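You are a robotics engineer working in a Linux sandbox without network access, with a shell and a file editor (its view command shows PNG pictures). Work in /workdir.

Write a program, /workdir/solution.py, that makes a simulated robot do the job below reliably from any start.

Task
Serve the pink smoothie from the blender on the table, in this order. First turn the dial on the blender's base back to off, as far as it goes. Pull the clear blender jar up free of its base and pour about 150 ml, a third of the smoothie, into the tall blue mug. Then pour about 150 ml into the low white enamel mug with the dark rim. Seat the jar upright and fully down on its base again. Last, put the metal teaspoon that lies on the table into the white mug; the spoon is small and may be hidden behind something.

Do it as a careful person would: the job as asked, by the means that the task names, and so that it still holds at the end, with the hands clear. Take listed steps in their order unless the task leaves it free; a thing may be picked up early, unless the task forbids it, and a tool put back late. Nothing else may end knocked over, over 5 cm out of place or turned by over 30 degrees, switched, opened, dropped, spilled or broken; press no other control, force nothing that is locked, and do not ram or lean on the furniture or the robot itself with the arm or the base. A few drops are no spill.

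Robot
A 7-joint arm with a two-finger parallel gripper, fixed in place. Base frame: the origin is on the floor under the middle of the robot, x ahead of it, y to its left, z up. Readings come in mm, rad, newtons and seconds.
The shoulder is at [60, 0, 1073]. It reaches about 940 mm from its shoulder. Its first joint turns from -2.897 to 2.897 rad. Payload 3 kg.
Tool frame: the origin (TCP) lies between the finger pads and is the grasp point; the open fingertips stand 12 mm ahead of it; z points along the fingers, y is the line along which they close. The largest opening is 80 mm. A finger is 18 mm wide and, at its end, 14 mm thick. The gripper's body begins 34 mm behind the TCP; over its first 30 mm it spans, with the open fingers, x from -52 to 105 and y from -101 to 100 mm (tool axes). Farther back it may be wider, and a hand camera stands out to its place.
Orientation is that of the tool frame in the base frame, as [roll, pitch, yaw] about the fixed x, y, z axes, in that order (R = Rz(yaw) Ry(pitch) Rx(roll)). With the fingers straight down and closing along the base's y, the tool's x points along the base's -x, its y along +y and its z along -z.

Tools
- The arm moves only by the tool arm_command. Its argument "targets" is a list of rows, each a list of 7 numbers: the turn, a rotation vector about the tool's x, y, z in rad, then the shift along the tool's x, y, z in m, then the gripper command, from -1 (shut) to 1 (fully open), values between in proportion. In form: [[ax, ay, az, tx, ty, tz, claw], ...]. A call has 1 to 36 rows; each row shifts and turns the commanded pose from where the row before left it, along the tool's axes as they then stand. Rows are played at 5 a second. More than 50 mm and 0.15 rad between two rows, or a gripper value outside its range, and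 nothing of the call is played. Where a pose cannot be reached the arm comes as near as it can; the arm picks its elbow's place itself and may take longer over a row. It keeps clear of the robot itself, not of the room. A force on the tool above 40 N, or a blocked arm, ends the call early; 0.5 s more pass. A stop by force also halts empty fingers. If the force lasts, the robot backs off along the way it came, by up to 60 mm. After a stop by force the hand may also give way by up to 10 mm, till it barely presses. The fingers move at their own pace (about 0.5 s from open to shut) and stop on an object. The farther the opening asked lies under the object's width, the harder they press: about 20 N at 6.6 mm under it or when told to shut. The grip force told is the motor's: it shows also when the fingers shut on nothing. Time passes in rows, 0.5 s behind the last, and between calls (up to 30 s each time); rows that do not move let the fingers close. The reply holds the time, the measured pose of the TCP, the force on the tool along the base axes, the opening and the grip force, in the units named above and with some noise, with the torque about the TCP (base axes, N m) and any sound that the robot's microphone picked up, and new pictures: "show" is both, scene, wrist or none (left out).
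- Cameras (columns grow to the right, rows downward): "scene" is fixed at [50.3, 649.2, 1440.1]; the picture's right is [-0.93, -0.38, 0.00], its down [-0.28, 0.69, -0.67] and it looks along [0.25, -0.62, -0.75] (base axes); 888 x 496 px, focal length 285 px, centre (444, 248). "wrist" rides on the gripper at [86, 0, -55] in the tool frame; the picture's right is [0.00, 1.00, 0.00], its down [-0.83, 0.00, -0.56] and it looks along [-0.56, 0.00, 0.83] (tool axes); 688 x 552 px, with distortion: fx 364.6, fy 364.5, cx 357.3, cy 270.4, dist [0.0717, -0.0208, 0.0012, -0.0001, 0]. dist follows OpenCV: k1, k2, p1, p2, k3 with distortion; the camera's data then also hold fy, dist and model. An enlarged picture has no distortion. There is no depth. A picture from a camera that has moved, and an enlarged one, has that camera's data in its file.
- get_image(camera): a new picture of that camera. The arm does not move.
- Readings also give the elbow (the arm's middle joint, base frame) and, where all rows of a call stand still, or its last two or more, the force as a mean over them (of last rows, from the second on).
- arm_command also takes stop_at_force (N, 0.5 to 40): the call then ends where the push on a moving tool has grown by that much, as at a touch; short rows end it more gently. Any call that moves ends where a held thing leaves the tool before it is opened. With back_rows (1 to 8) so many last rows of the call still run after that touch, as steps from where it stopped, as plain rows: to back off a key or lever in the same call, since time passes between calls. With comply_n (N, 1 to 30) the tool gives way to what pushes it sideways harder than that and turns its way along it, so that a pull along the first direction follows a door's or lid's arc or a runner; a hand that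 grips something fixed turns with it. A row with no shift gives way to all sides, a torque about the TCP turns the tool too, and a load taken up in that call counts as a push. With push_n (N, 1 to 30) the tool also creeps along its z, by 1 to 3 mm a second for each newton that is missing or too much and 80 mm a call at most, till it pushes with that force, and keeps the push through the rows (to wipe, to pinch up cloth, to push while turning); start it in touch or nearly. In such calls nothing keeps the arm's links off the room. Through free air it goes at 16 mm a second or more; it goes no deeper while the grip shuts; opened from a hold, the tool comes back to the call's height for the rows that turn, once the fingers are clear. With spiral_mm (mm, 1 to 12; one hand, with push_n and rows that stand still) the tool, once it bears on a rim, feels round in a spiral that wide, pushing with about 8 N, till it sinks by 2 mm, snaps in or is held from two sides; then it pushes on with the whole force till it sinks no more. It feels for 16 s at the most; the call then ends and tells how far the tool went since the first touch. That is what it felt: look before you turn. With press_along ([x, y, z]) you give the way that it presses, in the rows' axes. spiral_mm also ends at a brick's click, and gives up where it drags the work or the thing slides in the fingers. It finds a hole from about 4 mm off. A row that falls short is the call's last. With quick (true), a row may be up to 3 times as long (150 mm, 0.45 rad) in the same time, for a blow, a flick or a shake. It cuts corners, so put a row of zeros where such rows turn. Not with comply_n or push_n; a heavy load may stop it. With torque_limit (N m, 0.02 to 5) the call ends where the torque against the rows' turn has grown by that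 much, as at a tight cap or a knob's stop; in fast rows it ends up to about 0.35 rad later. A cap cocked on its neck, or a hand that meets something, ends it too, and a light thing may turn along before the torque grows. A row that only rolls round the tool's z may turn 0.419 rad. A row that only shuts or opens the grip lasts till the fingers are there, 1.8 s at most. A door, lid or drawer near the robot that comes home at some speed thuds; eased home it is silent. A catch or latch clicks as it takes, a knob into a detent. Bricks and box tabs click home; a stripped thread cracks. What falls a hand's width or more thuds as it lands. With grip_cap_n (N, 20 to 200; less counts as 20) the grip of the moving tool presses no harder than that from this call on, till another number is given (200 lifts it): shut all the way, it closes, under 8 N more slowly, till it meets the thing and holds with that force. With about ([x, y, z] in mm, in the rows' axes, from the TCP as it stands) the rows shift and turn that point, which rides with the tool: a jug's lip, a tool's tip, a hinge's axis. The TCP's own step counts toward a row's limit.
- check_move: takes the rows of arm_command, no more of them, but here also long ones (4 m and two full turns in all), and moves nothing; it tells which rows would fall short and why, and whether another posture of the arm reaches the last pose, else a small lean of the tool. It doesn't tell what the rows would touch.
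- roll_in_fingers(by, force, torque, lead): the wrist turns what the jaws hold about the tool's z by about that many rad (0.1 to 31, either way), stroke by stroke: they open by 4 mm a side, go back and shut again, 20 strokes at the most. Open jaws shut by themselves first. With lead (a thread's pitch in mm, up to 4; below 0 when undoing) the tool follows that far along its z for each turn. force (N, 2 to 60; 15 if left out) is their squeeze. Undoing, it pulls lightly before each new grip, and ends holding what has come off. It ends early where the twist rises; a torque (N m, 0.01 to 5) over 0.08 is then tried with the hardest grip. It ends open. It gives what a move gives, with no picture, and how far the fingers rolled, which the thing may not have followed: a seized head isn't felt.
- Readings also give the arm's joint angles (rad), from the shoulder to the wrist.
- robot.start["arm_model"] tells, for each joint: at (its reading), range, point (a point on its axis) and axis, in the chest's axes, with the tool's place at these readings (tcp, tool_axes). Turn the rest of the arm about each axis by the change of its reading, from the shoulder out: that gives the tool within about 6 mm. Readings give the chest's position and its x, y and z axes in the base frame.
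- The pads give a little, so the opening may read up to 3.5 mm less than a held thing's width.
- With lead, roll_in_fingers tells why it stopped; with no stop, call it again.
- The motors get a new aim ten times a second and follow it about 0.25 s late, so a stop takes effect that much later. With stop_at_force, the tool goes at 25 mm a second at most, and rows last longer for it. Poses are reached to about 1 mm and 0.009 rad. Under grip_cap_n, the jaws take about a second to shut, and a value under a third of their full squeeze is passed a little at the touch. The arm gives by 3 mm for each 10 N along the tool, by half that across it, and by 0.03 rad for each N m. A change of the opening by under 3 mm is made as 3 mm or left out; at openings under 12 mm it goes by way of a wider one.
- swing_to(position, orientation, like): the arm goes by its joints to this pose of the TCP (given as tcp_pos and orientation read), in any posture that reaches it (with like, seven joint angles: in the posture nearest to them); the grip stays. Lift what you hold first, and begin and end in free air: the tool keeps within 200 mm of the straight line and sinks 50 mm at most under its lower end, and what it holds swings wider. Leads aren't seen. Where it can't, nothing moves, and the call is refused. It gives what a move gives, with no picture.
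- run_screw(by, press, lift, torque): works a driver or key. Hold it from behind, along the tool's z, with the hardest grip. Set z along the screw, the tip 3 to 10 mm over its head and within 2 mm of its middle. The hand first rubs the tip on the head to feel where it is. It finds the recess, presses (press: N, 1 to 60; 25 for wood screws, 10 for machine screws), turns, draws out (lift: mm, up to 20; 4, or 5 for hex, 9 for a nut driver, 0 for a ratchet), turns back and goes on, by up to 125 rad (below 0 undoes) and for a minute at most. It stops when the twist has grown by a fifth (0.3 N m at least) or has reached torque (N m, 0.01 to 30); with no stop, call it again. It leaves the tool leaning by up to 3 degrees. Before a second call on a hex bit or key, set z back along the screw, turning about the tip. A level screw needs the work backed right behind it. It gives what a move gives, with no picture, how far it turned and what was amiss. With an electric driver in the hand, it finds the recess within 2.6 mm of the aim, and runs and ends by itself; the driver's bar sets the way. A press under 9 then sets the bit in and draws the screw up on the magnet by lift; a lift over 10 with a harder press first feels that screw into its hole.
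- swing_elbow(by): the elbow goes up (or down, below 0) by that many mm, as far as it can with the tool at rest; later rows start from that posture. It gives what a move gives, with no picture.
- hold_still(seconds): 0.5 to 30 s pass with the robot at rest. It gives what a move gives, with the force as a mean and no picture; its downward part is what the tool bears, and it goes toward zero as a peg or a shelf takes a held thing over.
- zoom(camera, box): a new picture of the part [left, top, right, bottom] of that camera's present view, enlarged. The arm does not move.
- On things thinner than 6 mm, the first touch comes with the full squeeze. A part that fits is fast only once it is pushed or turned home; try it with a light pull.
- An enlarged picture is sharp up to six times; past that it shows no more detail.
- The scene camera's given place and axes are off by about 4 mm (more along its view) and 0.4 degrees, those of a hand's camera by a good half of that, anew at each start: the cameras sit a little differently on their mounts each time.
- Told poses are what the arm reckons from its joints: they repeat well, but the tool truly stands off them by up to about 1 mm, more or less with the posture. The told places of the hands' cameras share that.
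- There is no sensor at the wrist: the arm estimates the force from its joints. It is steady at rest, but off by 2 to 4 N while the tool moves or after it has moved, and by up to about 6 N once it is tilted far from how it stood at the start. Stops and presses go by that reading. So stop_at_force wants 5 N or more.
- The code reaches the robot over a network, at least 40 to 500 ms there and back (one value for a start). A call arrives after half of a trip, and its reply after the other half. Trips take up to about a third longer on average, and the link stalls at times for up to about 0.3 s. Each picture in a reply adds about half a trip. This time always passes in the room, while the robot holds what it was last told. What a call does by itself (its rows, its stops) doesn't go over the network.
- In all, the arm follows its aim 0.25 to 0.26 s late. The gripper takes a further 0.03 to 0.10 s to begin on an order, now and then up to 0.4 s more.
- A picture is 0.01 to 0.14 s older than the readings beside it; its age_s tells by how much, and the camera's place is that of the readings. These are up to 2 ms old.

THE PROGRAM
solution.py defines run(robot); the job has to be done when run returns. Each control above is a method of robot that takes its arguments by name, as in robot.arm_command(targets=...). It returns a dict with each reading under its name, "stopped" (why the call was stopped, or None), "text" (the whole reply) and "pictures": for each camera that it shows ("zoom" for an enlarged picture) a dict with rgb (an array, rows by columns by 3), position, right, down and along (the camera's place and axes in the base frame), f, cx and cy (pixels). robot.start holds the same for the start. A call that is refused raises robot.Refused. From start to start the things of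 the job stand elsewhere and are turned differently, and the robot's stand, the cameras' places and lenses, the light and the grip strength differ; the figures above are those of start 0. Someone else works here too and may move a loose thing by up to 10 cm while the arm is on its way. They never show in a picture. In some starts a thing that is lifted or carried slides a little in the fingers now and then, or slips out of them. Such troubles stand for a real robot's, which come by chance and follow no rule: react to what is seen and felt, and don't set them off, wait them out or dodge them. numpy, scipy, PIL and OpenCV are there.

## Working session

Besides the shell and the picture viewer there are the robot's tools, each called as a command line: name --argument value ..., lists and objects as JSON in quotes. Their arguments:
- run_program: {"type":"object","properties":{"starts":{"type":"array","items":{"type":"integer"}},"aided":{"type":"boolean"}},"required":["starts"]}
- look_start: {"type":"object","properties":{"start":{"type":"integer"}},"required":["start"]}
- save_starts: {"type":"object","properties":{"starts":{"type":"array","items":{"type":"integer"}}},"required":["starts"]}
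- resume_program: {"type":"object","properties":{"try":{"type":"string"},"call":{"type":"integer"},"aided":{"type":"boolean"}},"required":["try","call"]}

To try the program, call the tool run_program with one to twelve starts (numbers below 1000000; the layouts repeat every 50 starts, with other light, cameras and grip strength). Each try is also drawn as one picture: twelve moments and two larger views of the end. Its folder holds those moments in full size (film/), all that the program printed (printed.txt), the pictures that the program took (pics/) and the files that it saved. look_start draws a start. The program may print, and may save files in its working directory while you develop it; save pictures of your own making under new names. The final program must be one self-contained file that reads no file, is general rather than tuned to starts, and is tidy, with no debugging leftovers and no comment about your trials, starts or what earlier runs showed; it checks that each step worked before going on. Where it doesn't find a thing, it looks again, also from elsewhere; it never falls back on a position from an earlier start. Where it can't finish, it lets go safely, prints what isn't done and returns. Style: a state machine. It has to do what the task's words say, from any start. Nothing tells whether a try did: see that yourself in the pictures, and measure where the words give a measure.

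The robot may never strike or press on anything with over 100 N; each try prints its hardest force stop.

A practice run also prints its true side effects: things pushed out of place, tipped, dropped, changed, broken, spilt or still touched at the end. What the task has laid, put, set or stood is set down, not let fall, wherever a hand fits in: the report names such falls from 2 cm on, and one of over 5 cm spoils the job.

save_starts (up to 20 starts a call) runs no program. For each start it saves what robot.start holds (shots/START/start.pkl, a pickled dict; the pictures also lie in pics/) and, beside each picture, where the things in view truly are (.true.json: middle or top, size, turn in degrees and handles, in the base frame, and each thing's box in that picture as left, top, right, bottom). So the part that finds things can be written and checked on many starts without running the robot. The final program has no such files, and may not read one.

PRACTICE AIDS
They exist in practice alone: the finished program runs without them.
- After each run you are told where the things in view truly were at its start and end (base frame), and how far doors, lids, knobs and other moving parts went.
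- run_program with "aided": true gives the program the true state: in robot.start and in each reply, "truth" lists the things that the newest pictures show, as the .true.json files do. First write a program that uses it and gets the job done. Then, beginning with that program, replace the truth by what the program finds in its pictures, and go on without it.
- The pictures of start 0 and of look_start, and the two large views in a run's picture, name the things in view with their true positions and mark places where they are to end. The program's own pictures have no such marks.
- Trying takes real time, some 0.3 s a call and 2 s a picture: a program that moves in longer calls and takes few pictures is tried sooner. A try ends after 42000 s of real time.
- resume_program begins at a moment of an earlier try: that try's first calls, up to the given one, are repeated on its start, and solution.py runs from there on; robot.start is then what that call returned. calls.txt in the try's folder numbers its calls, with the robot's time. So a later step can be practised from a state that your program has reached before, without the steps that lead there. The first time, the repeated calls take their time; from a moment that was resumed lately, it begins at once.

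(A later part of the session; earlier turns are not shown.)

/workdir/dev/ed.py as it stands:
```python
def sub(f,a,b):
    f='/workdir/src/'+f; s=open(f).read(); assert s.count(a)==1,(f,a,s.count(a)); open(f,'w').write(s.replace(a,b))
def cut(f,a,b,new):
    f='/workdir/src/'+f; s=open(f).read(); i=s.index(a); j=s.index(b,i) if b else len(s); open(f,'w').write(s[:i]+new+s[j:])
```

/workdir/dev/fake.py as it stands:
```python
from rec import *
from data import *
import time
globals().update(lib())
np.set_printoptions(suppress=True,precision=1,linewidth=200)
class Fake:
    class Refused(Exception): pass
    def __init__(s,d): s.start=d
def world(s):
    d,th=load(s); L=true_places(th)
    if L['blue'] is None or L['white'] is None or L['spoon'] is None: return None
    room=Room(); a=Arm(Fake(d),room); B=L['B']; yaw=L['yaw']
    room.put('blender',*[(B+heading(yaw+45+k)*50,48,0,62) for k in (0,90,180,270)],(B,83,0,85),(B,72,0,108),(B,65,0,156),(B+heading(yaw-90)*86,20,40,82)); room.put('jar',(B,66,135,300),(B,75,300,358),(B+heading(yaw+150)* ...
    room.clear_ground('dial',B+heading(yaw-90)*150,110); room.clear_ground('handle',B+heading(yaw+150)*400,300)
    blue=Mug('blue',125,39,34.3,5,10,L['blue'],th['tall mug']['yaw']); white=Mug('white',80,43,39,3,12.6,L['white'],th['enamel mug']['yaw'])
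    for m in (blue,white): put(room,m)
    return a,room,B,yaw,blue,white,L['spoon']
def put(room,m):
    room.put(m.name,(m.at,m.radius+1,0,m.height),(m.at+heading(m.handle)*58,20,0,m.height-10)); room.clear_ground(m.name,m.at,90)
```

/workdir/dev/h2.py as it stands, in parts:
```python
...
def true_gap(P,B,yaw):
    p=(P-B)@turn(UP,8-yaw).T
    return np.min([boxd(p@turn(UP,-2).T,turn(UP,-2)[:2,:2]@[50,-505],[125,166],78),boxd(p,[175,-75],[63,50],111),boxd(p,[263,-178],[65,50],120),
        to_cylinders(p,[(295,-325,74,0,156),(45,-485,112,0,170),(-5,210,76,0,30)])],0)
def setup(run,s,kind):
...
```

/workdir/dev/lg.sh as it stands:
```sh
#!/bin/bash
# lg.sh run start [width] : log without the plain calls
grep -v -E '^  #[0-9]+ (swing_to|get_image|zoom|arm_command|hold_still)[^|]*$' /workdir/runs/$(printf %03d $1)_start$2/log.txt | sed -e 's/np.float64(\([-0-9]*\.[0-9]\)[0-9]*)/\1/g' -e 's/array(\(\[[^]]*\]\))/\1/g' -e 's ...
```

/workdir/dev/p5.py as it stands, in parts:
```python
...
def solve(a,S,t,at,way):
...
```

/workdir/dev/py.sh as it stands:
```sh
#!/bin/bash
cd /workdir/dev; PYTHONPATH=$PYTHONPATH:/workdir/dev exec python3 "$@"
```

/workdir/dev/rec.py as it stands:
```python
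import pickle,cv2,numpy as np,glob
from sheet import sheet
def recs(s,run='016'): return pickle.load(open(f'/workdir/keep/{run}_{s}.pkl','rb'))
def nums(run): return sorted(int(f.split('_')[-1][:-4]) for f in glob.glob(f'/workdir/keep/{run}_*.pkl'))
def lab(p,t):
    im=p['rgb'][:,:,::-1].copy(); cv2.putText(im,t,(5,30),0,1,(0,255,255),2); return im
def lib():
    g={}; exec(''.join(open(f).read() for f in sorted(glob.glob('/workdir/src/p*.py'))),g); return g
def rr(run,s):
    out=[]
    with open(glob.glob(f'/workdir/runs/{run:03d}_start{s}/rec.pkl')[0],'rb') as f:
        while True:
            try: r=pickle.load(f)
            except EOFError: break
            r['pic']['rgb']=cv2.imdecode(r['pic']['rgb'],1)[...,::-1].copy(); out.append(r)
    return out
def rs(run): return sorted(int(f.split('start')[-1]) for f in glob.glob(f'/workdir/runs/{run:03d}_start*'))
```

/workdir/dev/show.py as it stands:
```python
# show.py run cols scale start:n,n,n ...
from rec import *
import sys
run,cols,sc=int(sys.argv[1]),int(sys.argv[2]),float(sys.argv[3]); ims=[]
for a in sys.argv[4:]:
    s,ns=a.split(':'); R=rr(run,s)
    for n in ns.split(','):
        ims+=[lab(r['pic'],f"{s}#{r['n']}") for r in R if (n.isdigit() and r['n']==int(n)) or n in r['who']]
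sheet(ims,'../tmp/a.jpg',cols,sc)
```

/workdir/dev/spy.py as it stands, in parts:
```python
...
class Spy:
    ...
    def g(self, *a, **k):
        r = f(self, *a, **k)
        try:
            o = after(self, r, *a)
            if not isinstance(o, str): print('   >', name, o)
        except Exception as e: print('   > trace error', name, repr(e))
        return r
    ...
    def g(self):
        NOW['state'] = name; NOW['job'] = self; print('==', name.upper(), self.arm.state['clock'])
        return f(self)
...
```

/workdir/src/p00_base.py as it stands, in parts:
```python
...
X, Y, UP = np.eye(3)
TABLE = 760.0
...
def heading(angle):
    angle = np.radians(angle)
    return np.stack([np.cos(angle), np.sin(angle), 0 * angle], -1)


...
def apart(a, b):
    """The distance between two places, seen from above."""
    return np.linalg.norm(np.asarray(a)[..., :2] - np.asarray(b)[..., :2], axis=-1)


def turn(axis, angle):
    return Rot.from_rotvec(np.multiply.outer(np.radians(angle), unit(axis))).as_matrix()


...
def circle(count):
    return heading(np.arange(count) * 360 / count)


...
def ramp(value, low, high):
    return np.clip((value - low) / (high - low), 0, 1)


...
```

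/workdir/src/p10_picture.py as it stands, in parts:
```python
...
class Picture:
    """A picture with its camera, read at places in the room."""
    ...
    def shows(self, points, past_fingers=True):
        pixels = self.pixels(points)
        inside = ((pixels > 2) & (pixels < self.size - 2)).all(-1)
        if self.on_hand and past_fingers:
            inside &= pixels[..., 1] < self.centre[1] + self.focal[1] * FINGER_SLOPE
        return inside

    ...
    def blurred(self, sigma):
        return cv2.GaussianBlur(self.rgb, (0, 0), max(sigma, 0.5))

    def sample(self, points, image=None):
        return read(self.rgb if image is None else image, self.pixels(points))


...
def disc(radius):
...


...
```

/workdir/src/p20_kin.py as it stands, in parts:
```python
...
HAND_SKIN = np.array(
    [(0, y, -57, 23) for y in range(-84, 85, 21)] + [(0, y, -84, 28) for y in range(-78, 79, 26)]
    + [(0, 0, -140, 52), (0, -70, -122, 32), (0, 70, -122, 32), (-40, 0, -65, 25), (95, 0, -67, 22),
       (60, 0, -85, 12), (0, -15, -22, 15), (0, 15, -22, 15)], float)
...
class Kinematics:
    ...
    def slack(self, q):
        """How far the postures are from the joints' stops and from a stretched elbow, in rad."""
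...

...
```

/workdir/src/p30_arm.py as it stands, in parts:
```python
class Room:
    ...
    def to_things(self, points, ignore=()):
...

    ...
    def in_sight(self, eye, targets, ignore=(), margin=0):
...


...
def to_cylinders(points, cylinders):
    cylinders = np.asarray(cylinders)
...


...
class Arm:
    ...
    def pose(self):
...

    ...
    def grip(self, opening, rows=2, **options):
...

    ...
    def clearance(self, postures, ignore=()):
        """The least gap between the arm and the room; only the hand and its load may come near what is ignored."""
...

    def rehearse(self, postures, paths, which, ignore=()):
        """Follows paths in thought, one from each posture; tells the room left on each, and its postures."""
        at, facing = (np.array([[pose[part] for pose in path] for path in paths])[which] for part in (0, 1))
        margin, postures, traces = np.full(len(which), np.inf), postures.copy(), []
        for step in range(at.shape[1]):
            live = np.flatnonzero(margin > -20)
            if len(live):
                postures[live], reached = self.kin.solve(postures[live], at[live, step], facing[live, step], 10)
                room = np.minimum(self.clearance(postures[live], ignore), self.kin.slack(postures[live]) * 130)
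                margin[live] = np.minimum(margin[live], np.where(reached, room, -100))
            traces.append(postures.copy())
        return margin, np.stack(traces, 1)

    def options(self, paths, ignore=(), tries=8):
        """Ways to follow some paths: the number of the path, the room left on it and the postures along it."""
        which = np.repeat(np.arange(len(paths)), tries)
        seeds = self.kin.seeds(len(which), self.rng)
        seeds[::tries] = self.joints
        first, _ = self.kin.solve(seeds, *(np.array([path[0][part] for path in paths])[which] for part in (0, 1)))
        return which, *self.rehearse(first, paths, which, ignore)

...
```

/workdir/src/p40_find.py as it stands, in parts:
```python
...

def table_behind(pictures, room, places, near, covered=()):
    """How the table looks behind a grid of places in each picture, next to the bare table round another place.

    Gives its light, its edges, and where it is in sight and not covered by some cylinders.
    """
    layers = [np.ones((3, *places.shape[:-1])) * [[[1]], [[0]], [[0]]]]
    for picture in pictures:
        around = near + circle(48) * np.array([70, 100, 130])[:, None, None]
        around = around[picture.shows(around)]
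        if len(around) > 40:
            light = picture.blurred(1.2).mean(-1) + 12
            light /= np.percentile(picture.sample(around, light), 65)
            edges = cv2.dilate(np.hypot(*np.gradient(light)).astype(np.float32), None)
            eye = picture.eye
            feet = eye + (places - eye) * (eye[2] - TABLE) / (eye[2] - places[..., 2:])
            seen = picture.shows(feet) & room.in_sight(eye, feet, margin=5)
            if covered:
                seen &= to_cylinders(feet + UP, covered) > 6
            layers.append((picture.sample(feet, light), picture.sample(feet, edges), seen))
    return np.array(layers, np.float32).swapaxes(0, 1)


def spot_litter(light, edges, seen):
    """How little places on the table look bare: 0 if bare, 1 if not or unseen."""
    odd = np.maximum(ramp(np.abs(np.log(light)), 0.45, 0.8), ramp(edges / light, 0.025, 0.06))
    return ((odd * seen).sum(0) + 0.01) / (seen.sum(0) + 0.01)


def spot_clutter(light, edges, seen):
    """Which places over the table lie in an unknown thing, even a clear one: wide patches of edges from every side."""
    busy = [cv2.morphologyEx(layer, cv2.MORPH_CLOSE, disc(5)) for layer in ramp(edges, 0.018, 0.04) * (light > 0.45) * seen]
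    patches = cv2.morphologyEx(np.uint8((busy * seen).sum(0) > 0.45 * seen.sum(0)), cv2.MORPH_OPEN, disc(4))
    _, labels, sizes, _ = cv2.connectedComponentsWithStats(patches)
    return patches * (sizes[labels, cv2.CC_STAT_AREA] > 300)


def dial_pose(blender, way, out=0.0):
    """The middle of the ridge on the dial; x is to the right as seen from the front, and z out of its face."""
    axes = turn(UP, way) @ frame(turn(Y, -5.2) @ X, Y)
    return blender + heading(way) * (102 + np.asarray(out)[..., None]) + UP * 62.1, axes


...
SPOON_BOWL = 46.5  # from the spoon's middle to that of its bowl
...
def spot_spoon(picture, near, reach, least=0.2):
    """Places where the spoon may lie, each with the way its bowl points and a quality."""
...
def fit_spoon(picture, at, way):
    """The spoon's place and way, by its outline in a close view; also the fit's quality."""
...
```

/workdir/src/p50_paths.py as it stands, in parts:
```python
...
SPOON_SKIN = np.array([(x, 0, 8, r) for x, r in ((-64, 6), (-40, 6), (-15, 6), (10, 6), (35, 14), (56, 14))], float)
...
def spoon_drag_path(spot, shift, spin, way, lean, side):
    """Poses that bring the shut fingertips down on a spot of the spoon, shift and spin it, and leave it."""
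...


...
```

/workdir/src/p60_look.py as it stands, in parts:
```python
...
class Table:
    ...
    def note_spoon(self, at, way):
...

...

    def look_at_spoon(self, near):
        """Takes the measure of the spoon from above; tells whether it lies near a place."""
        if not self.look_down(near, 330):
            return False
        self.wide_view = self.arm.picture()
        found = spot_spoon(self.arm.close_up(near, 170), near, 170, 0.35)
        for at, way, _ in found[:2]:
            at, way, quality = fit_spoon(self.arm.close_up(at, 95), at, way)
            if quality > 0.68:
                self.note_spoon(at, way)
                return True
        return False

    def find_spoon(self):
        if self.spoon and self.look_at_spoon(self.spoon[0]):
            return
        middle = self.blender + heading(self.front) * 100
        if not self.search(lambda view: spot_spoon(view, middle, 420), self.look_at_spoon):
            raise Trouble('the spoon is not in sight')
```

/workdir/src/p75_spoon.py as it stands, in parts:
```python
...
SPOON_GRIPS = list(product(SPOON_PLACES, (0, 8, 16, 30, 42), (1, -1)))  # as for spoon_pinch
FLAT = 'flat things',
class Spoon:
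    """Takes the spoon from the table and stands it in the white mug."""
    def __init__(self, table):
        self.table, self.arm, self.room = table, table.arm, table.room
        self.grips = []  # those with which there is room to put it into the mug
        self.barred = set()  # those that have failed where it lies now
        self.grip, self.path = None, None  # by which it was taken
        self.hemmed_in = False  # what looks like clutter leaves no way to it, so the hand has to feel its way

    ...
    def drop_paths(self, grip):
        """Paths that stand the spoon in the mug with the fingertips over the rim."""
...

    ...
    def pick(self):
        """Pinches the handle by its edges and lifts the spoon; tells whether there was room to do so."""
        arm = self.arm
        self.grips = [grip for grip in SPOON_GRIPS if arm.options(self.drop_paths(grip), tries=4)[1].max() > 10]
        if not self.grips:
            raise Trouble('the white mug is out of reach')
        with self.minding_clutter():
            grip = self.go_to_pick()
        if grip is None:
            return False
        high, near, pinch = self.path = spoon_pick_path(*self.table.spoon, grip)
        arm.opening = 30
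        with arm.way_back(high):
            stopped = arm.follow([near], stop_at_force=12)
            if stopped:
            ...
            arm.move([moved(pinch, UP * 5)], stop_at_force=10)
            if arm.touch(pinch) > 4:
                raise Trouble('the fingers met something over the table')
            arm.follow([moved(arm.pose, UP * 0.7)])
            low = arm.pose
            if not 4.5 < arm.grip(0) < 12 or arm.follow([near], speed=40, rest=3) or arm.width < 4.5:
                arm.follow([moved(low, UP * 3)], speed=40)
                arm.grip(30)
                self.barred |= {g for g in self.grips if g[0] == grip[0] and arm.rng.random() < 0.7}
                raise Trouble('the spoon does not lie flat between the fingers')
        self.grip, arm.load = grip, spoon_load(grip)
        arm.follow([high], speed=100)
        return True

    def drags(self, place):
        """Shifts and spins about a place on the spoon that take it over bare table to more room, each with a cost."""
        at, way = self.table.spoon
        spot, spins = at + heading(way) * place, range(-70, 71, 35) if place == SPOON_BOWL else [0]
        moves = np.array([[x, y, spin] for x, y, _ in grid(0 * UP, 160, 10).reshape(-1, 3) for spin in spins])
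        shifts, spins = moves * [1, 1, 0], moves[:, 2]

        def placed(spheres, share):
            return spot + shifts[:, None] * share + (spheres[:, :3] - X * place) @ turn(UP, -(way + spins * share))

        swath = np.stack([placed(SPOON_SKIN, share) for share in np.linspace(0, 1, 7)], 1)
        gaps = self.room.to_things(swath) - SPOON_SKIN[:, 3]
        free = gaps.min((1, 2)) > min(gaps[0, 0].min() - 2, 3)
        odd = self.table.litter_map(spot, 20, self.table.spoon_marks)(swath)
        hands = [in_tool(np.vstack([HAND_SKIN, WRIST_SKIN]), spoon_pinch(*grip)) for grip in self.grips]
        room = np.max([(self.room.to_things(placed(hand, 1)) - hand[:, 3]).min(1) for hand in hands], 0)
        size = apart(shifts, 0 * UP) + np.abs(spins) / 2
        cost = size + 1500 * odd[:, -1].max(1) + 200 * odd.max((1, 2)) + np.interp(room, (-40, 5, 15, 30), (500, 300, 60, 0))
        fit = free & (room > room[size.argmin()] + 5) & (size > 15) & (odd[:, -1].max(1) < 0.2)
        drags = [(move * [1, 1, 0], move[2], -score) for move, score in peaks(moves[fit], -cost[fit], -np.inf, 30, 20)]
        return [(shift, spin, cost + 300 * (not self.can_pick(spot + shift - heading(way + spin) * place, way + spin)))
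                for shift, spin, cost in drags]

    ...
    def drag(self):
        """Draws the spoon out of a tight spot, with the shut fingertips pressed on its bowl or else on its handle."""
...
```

View /workdir/tmp/a.jpg

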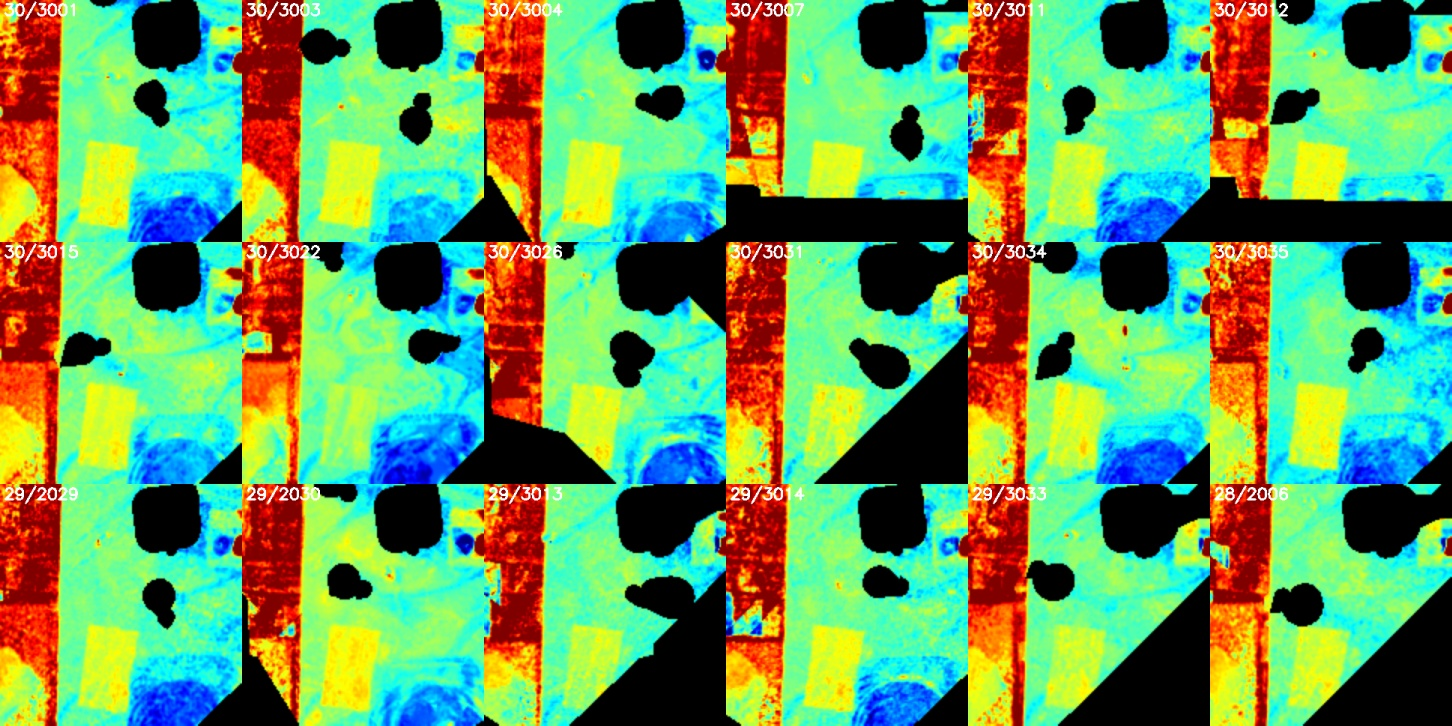

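```bash
cd /workdir; dev/py.sh - <<'E'
from ed import *
cut('p30_arm.py','    def rehearse(','    def options(','''    def rehearse(self, postures, paths, which, ignore=()):
        """Follows paths in thought, one from each posture; tells the room left on each, and its postures."""
        at, facing = (np.array([[pose[part] for pose in path] for path in paths])[which] for part in (0, 1))
        margin, postures, traces = np.full(len(which), np.inf), postures.copy(), []
        for last, step in zip([0, *range(at.shape[1])], range(at.shape[1])):
            shift = at[:, step] - at[:, last]
            spin = Rot.from_matrix(facing[:, step] @ facing[:, last].swapaxes(1, 2)).as_rotvec()
            count = int(np.linalg.norm(shift, axis=1).max() / 45) + 1
            for share in np.arange(1, count + 1) / count:
                live = np.flatnonzero(margin > -20)
                if len(live):
                    goal = at[live, last] + shift[live] * share, Rot.from_rotvec(spin[live] * share).as_matrix()
                    postures[live], reached = self.kin.solve(postures[live], goal[0], goal[1] @ facing[live, last], 10)
                    room = np.minimum(self.clearance(postures[live], ignore), self.kin.slack(postures[live]) * 130)
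                    margin[live] = np.minimum(margin[live], np.where(reached, room, -100))
            traces.append(postures.copy())
        return margin, np.stack(traces, 1)

''')
cut('p40_find.py','def table_behind(','def dial_pose(','''def table_behind(pictures, room, places, near, covered=()):
    """How the table looks behind a grid of places in each picture, next to the bare table round another place.

    Gives its light, its edges, its colour, and where it is in sight and not covered by some cylinders.
    """
    layers = [np.multiply.outer((1, 0, 0, 0), np.ones(places.shape[:-1]))]
    for picture in pictures:
        around = near + circle(48) * np.array([70, 100, 130])[:, None, None]
        around = around[picture.shows(around)]
        if len(around) > 40:
            light = picture.blurred(1.2).mean(-1) + 12
            light /= np.percentile(picture.sample(around, light), 65)
            edges = cv2.dilate(np.hypot(*np.gradient(light)).astype(np.float32), None)
            colour = np.log(picture.blurred(2) + 12) @ np.float32([1, -2, 1])
            colour -= np.median(picture.sample(around, colour))
            eye = picture.eye
            feet = eye + (places - eye) * (eye[2] - TABLE) / (eye[2] - places[..., 2:])
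            seen = picture.shows(feet) & room.in_sight(eye, feet, margin=5)
            if covered:
                seen &= to_cylinders(feet + UP, covered) > 6
            layers.append([*(picture.sample(feet, layer) for layer in (light, edges, colour)), seen])
    return np.array(layers, np.float32).swapaxes(0, 1)


def spot_litter(light, edges, colour, seen):
    """How little places on the table look bare: 0 if bare, 1 if not or unseen, and a little for a faint film."""
    odd = np.maximum(ramp(np.abs(np.log(light)), 0.45, 0.8), ramp(edges / light, 0.025, 0.06))
    odd, colour = (((layer * seen).sum(0) + 0.01) / (seen.sum(0) + 0.01) for layer in (odd, colour))
    return np.maximum(odd, 0.075 * ramp(cv2.blur(colour - 0.01 / (seen.sum(0) + 0.01), (5, 5)), 0.006, 0.014))


def spot_clutter(light, edges, _, seen):
    """Which places over the table lie in an unknown thing, even a clear one: wide patches of edges from every side."""
    busy = ramp(edges, 0.018, 0.04) * (light > 0.45) * seen
    busy = np.array([cv2.morphologyEx(layer, cv2.MORPH_CLOSE, disc(5)) for layer in busy])
    patches = cv2.morphologyEx(np.uint8((busy * seen).sum(0) > 0.45 * seen.sum(0)), cv2.MORPH_OPEN, disc(4))
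    _, labels, sizes, _ = cv2.connectedComponentsWithStats(patches)
    return patches * (sizes[labels, cv2.CC_STAT_AREA] > 300)


''')
cut('p40_find.py','''    odd, colour = (((layer''','''def spot_clutter''','''    views = seen.sum(0) + 0.01
    film = ramp(cv2.blur((colour * seen).sum(0) / views, (5, 5)), 0.006, 0.014)
    return np.maximum(((odd * seen).sum(0) + 0.01) / views, 0.075 * film)


''')
sub('p75_spoon.py','''self.barred |= {g for g in self.grips if g[0] == grip[0] and arm.rng.random() < 0.7}''','''self.barred |= {g for g in self.grips if g[0] <= grip[0]}  # the handle lies lower toward its end''')
sub('p75_spoon.py','''        self.barred = set()  # those that have failed where it lies now
''','''        self.barred = set()  # those that have failed where it lies now
        self.tried_at = None
''')
sub('p75_spoon.py','''        arm = self.arm
        self.grips = [''','''        arm = self.arm
        if self.barred and apart(self.tried_at, self.table.spoon[0]) > 20:
            self.barred.clear()
        self.tried_at = self.table.spoon[0]
        self.grips = [''')
sub('p75_spoon.py','(room > room[size.argmin()] + 5)','(room > min(room[size.argmin()] + 5, 25))')
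sub('p60_look.py','''    def look_at_spoon(self, near):''','''    def look_at_spoon(self, near, least=0.68):''')
sub('p60_look.py','if quality > 0.68:','if quality > least:')
sub('p60_look.py','self.look_at_spoon(self.spoon[0]):','self.look_at_spoon(self.spoon[0], 0.58):')
E
cat > dev/h15.py <<'E'
from rec import *
globals().update(lib())
for run,s in [(30,3001),(30,3031),(30,3026),(29,3015),(29,3034)]:
    R=rr(run,s); o=[]
    for k,r in enumerate(R):
        if 'look_at_spoon' in r['who'] and r['pic'].get('dist') is not None and k+1<len(R):
            p=Picture(R[k+1]['pic'],mount_error=r['mount']); z=p.axes[:,2]; c=p.eye+z*(760-p.eye[2])/z[2]
            t=r['truth'].get('coffee spoon'); F=spot_spoon(p,c,170,0.35)[:2]
            for j,(at,way,q) in enumerate(F):
                if k+2+j<len(R) and R[k+2+j]['pic'].get('dist') is None and 'look_at_spoon' in R[k+2+j]['who']:
                    at,way,q2=fit_spoon(Picture(R[k+2+j]['pic'],mount_error=r['mount']),at,way)
                    o.append(('T' if t and apart(at,t['centre'])<20 else 'f')+'%.2f'%q2)
                else: break
            if len(o)>30: break
    print(run,s,*o,flush=True)
E
dev/py.sh h15.py
```

```text
30 3001 T0.88 T0.84 T0.84 T0.88 T0.71 T0.74 T0.65 f0.56 T0.65 f0.51 f0.42 f0.33 T0.65 f0.55 f0.53 f0.39 f0.40 f0.30 T0.66 f0.30 f0.30 f0.40 f0.31 T0.63 f0.57 T0.63 f0.56 f0.43 f0.41 f0.30 f0.44
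30 3031 T0.83 T0.86 T0.85 T0.83 T0.86 T0.76 T0.77 T0.80 T0.79 T0.84 T0.81 T0.80 T0.81 T0.83 T0.83 T0.81 T0.82 T0.80 T0.79 T0.81 T0.80 T0.81 T0.82 T0.80 T0.79
30 3026 T0.85 T0.85 T0.85 T0.84 T0.84 T0.83 T0.79 T0.76 T0.79 T0.82 T0.80 T0.82 T0.87 T0.81
29 3015 T0.77 f0.29 f0.29 f0.29 f0.30 f0.38 f0.44 f0.42 f0.45 f0.38 f0.45 f0.51 f0.40 f0.44 f0.31 f0.33 f0.29 f0.50 f0.57 f0.36 f0.35 f0.49 f0.52 f0.33 f0.29 f0.57 f0.36 f0.36 f0.40 f0.36 f0.33
29 3034 T0.72 T0.80 T0.72 T0.79 f0.34 f0.29 f0.48 f0.53 f0.44 f0.29 f0.55 f0.33 f0.51 f0.33 f0.47 f0.34 f0.60 f0.36 f0.43 f0.34 f0.48 f0.35 f0.33 f0.70 f0.53 f0.44 f0.50 f0.34 f0.33 f0.33 f0.70
```

```bash
cd /workdir; sed -i 's/self.look_at_spoon(self.spoon\[0\], 0.58)/self.look_at_spoon(self.spoon[0], 0.61)/' src/p60_look.py; cat > dev/h5.py <<'E'
from h2 import *
def hand_gap(path,B,yaw):
    return min((true_gap(p+HAND_SKIN[:,:3]@R.T,B,yaw)-HAND_SKIN[:,3]).min() for p,R in path)
class Stop(Exception): pass
def wrap_depth(at,way,B,yaw):
    P=((at+SPOON_SKIN[:,:3]@turn(UP,-way))-B)@turn(UP,8-yaw).T+[490,450,0]
    W=np.float32([[254,-50],[387,-68],[419,149],[284,168]])
    return max(cv2.pointPolygonTest(W,(float(p[0]),float(p[1])),True)+r for p,r in zip(P,SPOON_SKIN[:,3]))
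def attempt(a,t,B,yaw,at,way):
    o=''; S=Spoon(t); t.spoon_marks=t.spoon_marks[:6]
    def stop(*x,**k): raise Stop
    a.follow=stop; a.grip=stop
    g=S.go_over
    def go_over(place):
        p=g(place); S.last=place,p; return p
    S.go_over=go_over
    for k in range(8):
        t.note_spoon(at,way)
        try: S.pick()
        except Stop: return o+'ok(%.0f)'%hand_gap(S.path,B,yaw)
        was=S.hemmed_in
        try: S.drag()
        except Stop:
            place,p=S.last; w=wrap_depth(*t.spoon,B,yaw)
            o+='drag%d(%.0f,%.0f;%.0f%s)>'%(place,apart(p[2][0],p[3][0]),t.spoon[1]-way,hand_gap(p,B,yaw),' WRAP%.0f'%w if w>0 else ''); at,way=t.spoon
        except Trouble:
            if was: return o+'FAIL'
            o+='hemmed>'
    return o+'LOOP'
def room_xy(p,B,yaw): return ((p-B)@turn(UP,8-yaw).T)[:2].round()
if __name__=='__main__':
  for c in sys.argv[2:]:
    run,s=map(int,c.split(':')); rng=np.random.default_rng(s)
    a,room,B,yaw,t,rec=setup(run,s,'spoon'); a.travel=lambda q:True
    sp=rec['truth']['coffee spoon']; at=np.r_[sp['centre'][:2],760.]; way=sp['yaw']; t0=time.time(); t.note_spoon(at,way)
    res=[attempt(a,t,B,yaw,at,way)]
    for k in range(int(sys.argv[1])):
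        while True:
            a2=at+heading(rng.uniform(0,360))*rng.uniform(40,100); w2=way+rng.uniform(-10,10); P=a2+SPOON_SKIN[:,:3]@turn(UP,-w2)
            if (room.to_things(P)-SPOON_SKIN[:,3]).min()>-3 and ((P-B)@turn(UP,8-yaw).T)[:,0].min()>-285 and true_gap(P,B,yaw).min()>10 and wrap_depth(a2,w2,B,yaw)<0: break
        res.append(str(room_xy(a2,B,yaw))+attempt(a,t,B,yaw,a2,w2))
    print(s,*res,'%.0fs'%(time.time()-t0),sep=' | ',flush=True)
E
export OMP_NUM_THREADS=1; (timeout 560 dev/py.sh h5.py 3 30:3015 30:3034 22:0 22:9 22:16 22:20 22:23 > tmp/o0.txt 2>&1 &  timeout 560 dev/py.sh h5.py 3 22:25 22:27 22:28 22:32 29:2030 30:3012 30:3026 > tmp/o1.txt 2>&1; wait); cat tmp/o0.txt tmp/o1.txt
```

```text
3015 | ok(99) | [ -57. -170.]drag46(56,-35;7)>ok(56) | [ -36. -164.]drag46(60,-35;26)>ok(64) | [ -80. -225.]drag0(61,0;32)>ok(38) | 99s
3034 | drag46(68,-35;15)>ok(60) | [ -38. -221.]ok(55) | [  56. -160.]drag46(152,35;32)>ok(173) | [ -72. -129.]drag46(96,-35;17)>ok(70) | 84s
0 | drag0(61,0;141)>ok(161) | [-186. -110.]ok(163) | [-123. -100.]drag-25(82,0;142)>ok(158) | [-108.   15.]hemmed>FAIL | 105s
9 | drag46(16,-70;171)>ok(198) | [-179.  -21.]drag46(50,-70;171)>ok(210) | [-204.  -61.]drag46(47,70;186)>ok(164) | [-157.  -52.]drag46(78,-70;179)>ok(209) | 84s
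16 | drag46(20,0;136)>ok(159) | [-152. -136.]drag46(36,0;118)>ok(161) | [-242. -121.]ok(214) | [-114.  -12.]drag46(1,35;127)>ok(80) | 87s
20 | drag46(11,-35;58)>ok(181) | [-184.  106.]drag46(20,0;65)>ok(140) | [-235.   31.]ok(206) | [-90.  98.]drag46(71,-35;11)>ok(130) | 69s
25 | drag46(13,70;202)>ok(191) | [-198.  -93.]drag46(36,70;180)>ok(182) | [-132. -132.]drag46(52,70;155)>ok(190) | [-206.  -42.]drag46(72,35;178)>ok(180) | 108s
27 | drag46(22,0;179)>ok(110) | [-232.  -81.]ok(178) | [-256.   61.]drag46(69,35;186)>ok(100) | [-161.  -22.]drag46(32,35;173)>ok(83) | 89s
28 | drag46(72,0;131)>ok(167) | [-130.  -19.]drag46(104,0;54)>ok(173) | [-200.   14.]drag46(30,0;117)>ok(164) | [-202.  -56.]drag46(76,0;145)>ok(166) | 91s
32 | drag46(60,0;97)>ok(181) | [-222.   15.]ok(146) | [-108.  -75.]drag46(50,35;86)>ok(180) | [-243.  -43.]drag46(56,-35;158)>ok(171) | 71s
2030 | ok(36) | [-106. -135.]hemmed>FAIL | [ -70. -154.]ok(35) | [ -76. -107.]hemmed>FAIL | 87s
```

```bash
cd /workdir; cat tmp/o0.txt tmp/o1.txt | tail -n +12; cat > dev/h16.py <<'E'
from h5 import *
for run,s,xy,dw in [(30,3015,(-139,-152),-3),(29,2030,(-106,-135),0),(29,2030,(-76,-107),0),(22,0,(-108,15),0)]:
    a,room,B,yaw,t,rec=setup(run,s,'spoon'); a.travel=lambda q:True
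    sp=rec['truth']['coffee spoon']; t.note_spoon(np.r_[sp['centre'][:2],760.],sp['yaw'])
    at=B+turn(UP,yaw-8)@[*xy,0]; way=sp['yaw']+dw; t.note_spoon(at,way); S=Spoon(t)
    S.grips=[g for g in SPOON_GRIPS if a.options(S.drop_paths(g),tries=4)[1].max()>10]
    print(s,xy,way,'blue',room_xy(t.blue.at,B,yaw),t.blue.handle,'white',room_xy(t.white.at,B,yaw))
    for place in (SPOON_BOWL,20,0,-25,-50,-62):
        spot=at+heading(way)*place
        hands=[(way+skew,lean,side) for skew,lean,side in product(range(0,360,15),(0,12,25,35,45,55),(1,-1))]
        m=a.options([spoon_drag_path(spot,0*UP,0,*h)[:3] for h in hands],FLAT,6)[1].reshape(len(hands),-1).max(1)
        ok=np.array([place==SPOON_BOWL or h[1]==0 or abs((h[0]-way)%180-90)>20 for h in hands])&np.array([h[1]<50 for h in hands])
        D=S.drags(place)
        print('  ',place,'hands',(m[ok]>5).sum(),'best %.0f'%m[ok].max(),'any',(m>5).sum(),'%.0f'%m.max(),(hands[m.argmax()][0]-way,*hands[m.argmax()][1:]),'drags',len(D),[(int(d[0][0]),int(d[0][1]),int(d[1]),int(d[2])) for d in D[:5]],flush=True)
E
dev/py.sh h16.py
```

```text
3015 (-139, -152) -101.0 blue [-225. -192.] 5.5 white [-144.  196.]
   46.5 hands 0 best -5 any 0 -3 (195.0, 55, 1) drags 20 [(0, -30, -70, 79), (30, -50, -35, 88), (0, -70, -35, 98), (0, 50, 70, 105), (20, 80, 70, 126)]
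   20 hands 0 best -6 any 0 -3 (270.0, 55, 1) drags 9 [(20, -40, 0, 129), (120, -90, 0, 174), (110, -130, 0, 481), (140, -130, 0, 525), (150, -100, 0, 534)]
   0 hands 0 best -2 any 0 0 (270.0, 35, 1) drags 9 [(20, -40, 0, 138), (120, -90, 0, 181), (110, -130, 0, 483), (140, -130, 0, 526), (150, -100, 0, 535)]
   -25 hands 0 best 1 any 0 1 (15.0, 12, 1) drags 9 [(20, -40, 0, 129), (110, -130, 0, 483), (120, -90, 0, 185), (140, -130, 0, 527), (150, -100, 0, 534)]
   -50 hands 0 best 5 any 0 5 (180.0, 0, 1) drags 9 [(20, -40, 0, 127), (110, -130, 0, 484), (120, -90, 0, 189), (140, -130, 0, 529), (150, -100, 0, 534)]
   -62 hands 0 best 5 any 0 5 (120.0, 12, -1) drags 9 [(20, -40, 0, 136), (110, -130, 0, 485), (120, -90, 0, 195), (140, -130, 0, 531), (150, -100, 0, 536)]
2030 (-106, -135) 105.0 blue [-170. -162.] -27.000000000000014 white [-204.  101.]
   46.5 hands 0 best -12 any 0 -12 (345.0, 12, 1) drags 20 [(20, -40, 0, 350), (50, -20, 0, 67), (50, -50, 0, 79), (30, -80, 0, 90), (60, -80, 0, 103)]
   20 hands 0 best -11 any 0 -11 (165.0, 12, -1) drags 20 [(30, -30, 0, 47), (20, -60, 0, 69), (60, -30, 0, 71), (50, -60, 0, 82), (40, -90, 0, 103)]
   0 hands 0 best -14 any 0 -14 (135.0, 0, 1) drags 19 [(30, -30, 0, 46), (20, -60, 0, 69), (60, -30, 0, 70), (50, -60, 0, 81), (40, -90, 0, 103)]
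   -25 hands 0 best -7 any 0 -7 (45.0, 45, 1) drags 19 [(30, -30, 0, 46), (20, -60, 0, 68), (60, -30, 0, 70), (50, -60, 0, 81), (40, -90, 0, 103)]
   -50 hands 0 best -4 any 0 -4 (30.0, 45, 1) drags 20 [(30, -30, 0, 46), (20, -60, 0, 68), (60, -30, 0, 69), (50, -60, 0, 80), (40, -90, 0, 103)]
   -62 hands 0 best -4 any 0 -3 (345.0, 55, 1) drags 19 [(30, -30, 0, 46), (20, -60, 0, 69), (60, -30, 0, 69), (50, -60, 0, 80), (40, -90, 0, 103)]
2030 (-76, -107) 105.0 blue [-170. -162.] -27.000000000000014 white [-204.  101.]
   46.5 hands 0 best -15 any 0 -15 (270.0, 25, -1) drags 18 [(10, -50, 0, 53), (10, -80, 0, 84), (40, -80, 0, 103), (20, -110, 0, 115), (-20, -60, 35, 131)]
   20 hands 0 best -20 any 0 -13 (270.0, 12, -1) drags 11 [(10, -50, 0, 53), (20, -80, 0, 84), (20, -110, 0, 115), (50, -110, 0, 433), (20, -140, 0, 146)]
   0 hands 0 best -20 any 0 -9 (270.0, 12, 1) drags 10 [(10, -50, 0, 54), (20, -80, 0, 85), (20, -110, 0, 115), (50, -120, 0, 438), (20, -140, 0, 146)]
   -25 hands 0 best -11 any 0 -6 (270.0, 12, 1) drags 12 [(10, -50, 0, 54), (20, -80, 0, 84), (20, -110, 0, 115), (50, -110, 0, 436), (20, -140, 0, 146)]
   -50 hands 0 best 0 any 0 0 (30.0, 45, 1) drags 11 [(10, -50, 0, 53), (10, -80, 0, 84), (40, -80, 0, 105), (20, -110, 0, 115), (50, -120, 0, 438)]
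   -62 hands 1 best 10 any 1 10 (15.0, 45, 1) drags 11 [(10, -50, 0, 53), (10, -80, 0, 84), (40, -80, 0, 104), (20, -110, 0, 115), (50, -120, 0, 439)]
0 (-108, 15) -81.0 blue [-146. -207.] 169.0 white [-167.  136.]
   46.5 hands 0 best 1 any 0 1 (75.0, 45, 1) drags 20 [(-10, -10, 70, 64), (-10, -40, 70, 83), (-40, -20, 70, 90), (-30, 20, 70, 100), (-50, -60, 35, 101)]
   20 hands 0 best -4 any 0 -3 (90.0, 55, 1) drags 12 [(-110, -50, 0, 127), (-110, -80, 0, 141), (-100, -110, 0, 154), (-130, -110, 0, 175), (-120, -20, 0, 209)]
   0 hands 0 best -12 any 0 -11 (120.0, 55, 1) drags 12 [(-110, -50, 0, 127), (-110, -80, 0, 141), (-100, -110, 0, 154), (-130, -110, 0, 175), (-120, -20, 0, 209)]
   -25 hands 0 best -16 any 0 -14 (120.0, 55, 1) drags 12 [(-110, -50, 0, 128), (-110, -80, 0, 142), (-100, -110, 0, 154), (-130, -110, 0, 176), (-120, -20, 0, 210)]
   -50 hands 0 best -16 any 0 -16 (0.0, 25, -1) drags 12 [(-110, -50, 0, 127), (-110, -80, 0, 141), (-100, -110, 0, 154), (-130, -110, 0, 176), (-120, -20, 0, 210)]
   -62 hands 0 best -19 any 0 -16 (120.0, 55, 1) drags 11 [(-110, -50, 0, 127), (-110, -80, 0, 141), (-100, -110, 0, 154), (-130, -110, 0, 176), (-120, -20, 0, 210)]
```

```bash
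cd /workdir; dev/lg.sh 30 3003 200 | sed -n '/MAKE_ROOM/,/PICK_SPOON/p' | head -50; grep -B8 -m1 "fell short" runs/030_start3003/log.txt | cut -c1-330
```

```text
== MAKE_ROOM 33.4
   > spot_mug [(2, 0.8)]
   > look_at_mug (True, 'blue', [507.2, 214.7], [506.7, 214.6], 72.5, [-0.6, -0.8, 0. ])
   > parking_places [([96., -24., 0.], 19), ([-192., -72., 0.], 12), ([-224., -48., 0.], 12), ([-232., -88., 0.], 12), ([-160., -96., 0.], 12), ([-200., -112., 0.], 12), ([-232., -136., 0.], 12), ([-2
   > spot_mug [(2, 0.8)]
   > spot_mug [(0, 0.7)]
   > touch 2.0
   > spot_mug [(1, 0.8)]
   > look_at_mug (True, 'blue', [314.7, 142.6], [315.8, 144.1], 75.0, [-0.2, 0.9, 0. ])
== MAKE_ROOM 65.6
== TURN_DIAL 65.6
== READ_DIAL 85.2
   > read_dial (0.0, [504.8, 350.4, 822.1], 0.0)
== RETURN_MUGS 87.0
   > spot_mug [(0, 0.8)]
   > look_at_mug (True, 'blue', [315.8, 144.1], [315.7, 144.1], 74.5, [-0.2, 1. , 0. ])
RETURN_MUGS: there is no room to put the blue mug back
== RETURN_MUGS 91.5
   > spot_mug [(0, 0.8)]
   > look_at_mug (True, 'blue', [315.7, 144.1], [315.5, 143.7], 74.5, [-0.4, 0.6, 0. ])
RETURN_MUGS: there is no room to put the blue mug back
== RETURN_MUGS 94.1
   > spot_mug [(0, 0.8)]
   > look_at_mug (True, 'blue', [315.5, 143.7], [315.5, 143.7], 74.5, [-0.5, 0.6, 0. ])
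RETURN_MUGS: there is no room to put the blue mug back
== RETURN_MUGS 96.1
   > spot_mug [(0, 0.8)]
   > look_at_mug (True, 'blue', [315.5, 143.7], [315.8, 144.1], 75.0, [-0.2, 0.9, 0. ])
RETURN_MUGS: there is no room to put the blue mug back
== RETURN_MUGS 98.1
   > spot_mug [(0, 0.8)]
   > look_at_mug (True, 'blue', [315.8, 144.1], [315.7, 144.2], 75.0, [-0.2, 1. , 0. ])
RETURN_MUGS: there is no room to put the blue mug back
== RETURN_MUGS 100.1
   > spot_mug [(0, 0.8)]
   > look_at_mug (True, 'blue', [315.7, 144.2], [315.7, 143.8], 75.0, [-0.3, 0.6, 0. ])
   > spot_mug [(1, 0.8)]
   > spot_mug [(0, 0.7)]
   > touch 2.6
   > spot_mug [(3, 0.8)]
   > look_at_mug (True, 'blue', [508.4, 215.7], [509.8, 214.8], 72.0, [-0.2, -0.6, 0. ])
== GRIP_JAR 129.7
== PICK_SPOON 129.7
  #85 get_image t-1.0 real481 cpu0.0 look_at_spoon<g<<genexpr>
  #86 zoom t-1.0 real482 cpu0.0 look_at_spoon<g<<genexpr>
  #87 zoom t-1.0 real486 cpu1.1 look_at_spoon<g<<genexpr>
   > look_at_spoon (True, array([291.2, 242.7, 760. ]), (array([288.6, 241.1, 760. ]), np.float64(34.97573348141755)), array([0.6, 1.1, 0. ]))
  #88 swing_to t167.2 real506 cpu6.2 qerr 0.02
  #89 swing_to t169.5 real510 cpu0.0 qerr 0.03
  #90 arm_command t173.1 real516 cpu0.0 rows4 p[257.3 218.6 852.9] F[ 0.   0.9 -1.4] w30.1 | out of reach, approached as far as the arm can: row 3 (row 3: the arm can't take that pose from this posture; 
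  #91 arm_command t174.9 real519 cpu0.0 rows6 p[257.  218.6 924.9] F[ 0.2  1.  -0.8] w30.1
PICK_SPOON: the arm fell short
```

```bash
cd /workdir; ls runs/030_start3003; grep -n -E "^(88|89|90|91)\b" runs/030_start3003/calls.txt | cut -c1-600; grep -h "out of reach" runs/0[2-3]*/log.txt | sed -E 's/.*\| //' | cut -c1-140 | sort | uniq -c | sort -rn | head
```

```text
calls.txt
film
film.png
log.txt
pics
printed.txt
rec.pkl
solution.py
88:88 167.2 s swing_to
89:89 169.5 s swing_to
90:90 173.1 s arm_command
91:91 174.9 s arm_command
      7 out of reach, approached as far as the arm can: row 1 (row 1: the arm can't take that pose from this posture; 
      5 out of reach, approached as far as the arm can: row 3 (row 3: the arm can't take that pose from this posture; 
      1 out of reach, approached as far as the arm can: row 4 (row 4: joint 3, 4 at its end (1 is at the shoulder); sh
      1 out of reach, approached as far as the arm can: row 3 (row 3: joint 4 at its end (1 is at the shoulder); short
      1 out of reach, approached as far as the arm can: row 3 (row 3: joint 3 at its end (1 is at the shoulder); short
```

```bash
cd /workdir; s(){ sed -e 's/np.float64(\([-0-9]*\.[0-9]\)[0-9]*)/\1/g' -e 's/array(\(\[[^]]*\]\))/\1/g' -e 's/,  */, /g' -e 's/\[  */[/g' -e 's/, 760\. *\]/]/g' -e 's/ real[0-9]* cpu[0-9.]*//' -e 's/arm_command/ac/' | grep -v -E "get_image|zoom|spot_mug" | cut -c1-130; }; sed -n '/w0.0 F4.5\|CLOSED (-50, 20) 0.0/,/CYCLE 6/p' runs/030_start3026/log.txt | s | grep -E "look_at|go_over|touch|STOP|missed"; dev/py.sh show.py 30 4 0.5 3026:$(sed -n '/CLOSED (-50, 20) 0.0/,/CYCLE 6/p' runs/030_start3026/log.txt | grep -E "get_image.*look_at_spoon" | awk '{print substr($1,2)}' | head -4 | paste -sd,)
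```

```text
   > look_at_spoon (True, [318.9, 507.8], ([358.9, 569.3], 85.0), [-1.1, -0.7, 0. ])
   > go_over (46.5, None, ([358.9, 569.3], 85.0), None)
   > go_over (0, None, ([358.9, 569.3], 85.0), None)
   > go_over (-25, None, ([358.9, 569.3], 85.0), None)
   > go_over (-50, [-60., -50., 0.], ([298.9, 519.3], 85.0), 45.0)
   > touch 0.5
DRAG_SPOON: the fingers missed the spoon
   > look_at_spoon (True, [298.9, 519.3], ([361.3, 569.5], 84.7), [-0.7, -0.5, 0. ])
   > go_over (46.5, None, ([361.3, 569.5], 84.7), None)
   > go_over (0, None, ([361.3, 569.5], 84.7), None)
   > go_over (-25, None, ([361.3, 569.5], 84.7), None)
   > go_over (-50, [-70., -40., 0.], ([291.3, 529.5], 84.7), 45.0)
   > touch 0.7
DRAG_SPOON: the fingers missed the spoon
   > look_at_spoon (True, [291.3, 529.5], ([361.9, 570. ], 84.5), [-0.1, -0. , 0. ])
   > go_over (46.5, None, ([361.9, 570. ], 84.5), None)
   > go_over (0, None, ([361.9, 570. ], 84.5), None)
   > go_over (-25, None, ([361.9, 570. ], 84.5), None)
   > go_over (-50, [-70., -40., 0.], ([291.9, 530. ], 84.5), 45.0)
   > touch 0.5
DRAG_SPOON: the fingers missed the spoon
   > look_at_spoon (True, [291.9, 530. ], ([360.4, 569.1], 83.0), [-1.6, -0.9, 0. ])
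   > go_over (46.5, None, ([360.4, 569.1], 83.0), None)
   > go_over (0, None, ([360.4, 569.1], 83.0), None)
   > go_over (-25, None, ([360.4, 569.1], 83.0), None)
   > go_over (-50, [-60., -50., 0.], ([300.4, 519.1], 83.0), 45.0)
   > touch 0.4
DRAG_SPOON: the fingers missed the spoon
   > look_at_spoon (True, [300.4, 519.1], ([360.5, 569.5], 83.3), [-1.5, -0.5, 0. ])
   > go_over (46.5, None, ([360.5, 569.5], 83.3), None)
   > go_over (0, None, ([360.5, 569.5], 83.3), None)
   > go_over (-25, None, ([360.5, 569.5], 83.3), None)
   > go_over (-50, [-60., -50., 0.], ([300.5, 519.5], 83.3), 45.0)
   > touch 1.1
   > look_at_spoon (True, [300.5, 519.5], ([301.1, 520.3], 84.0), [-0.9, 0.3, 0. ])
   > touch 0.4
```

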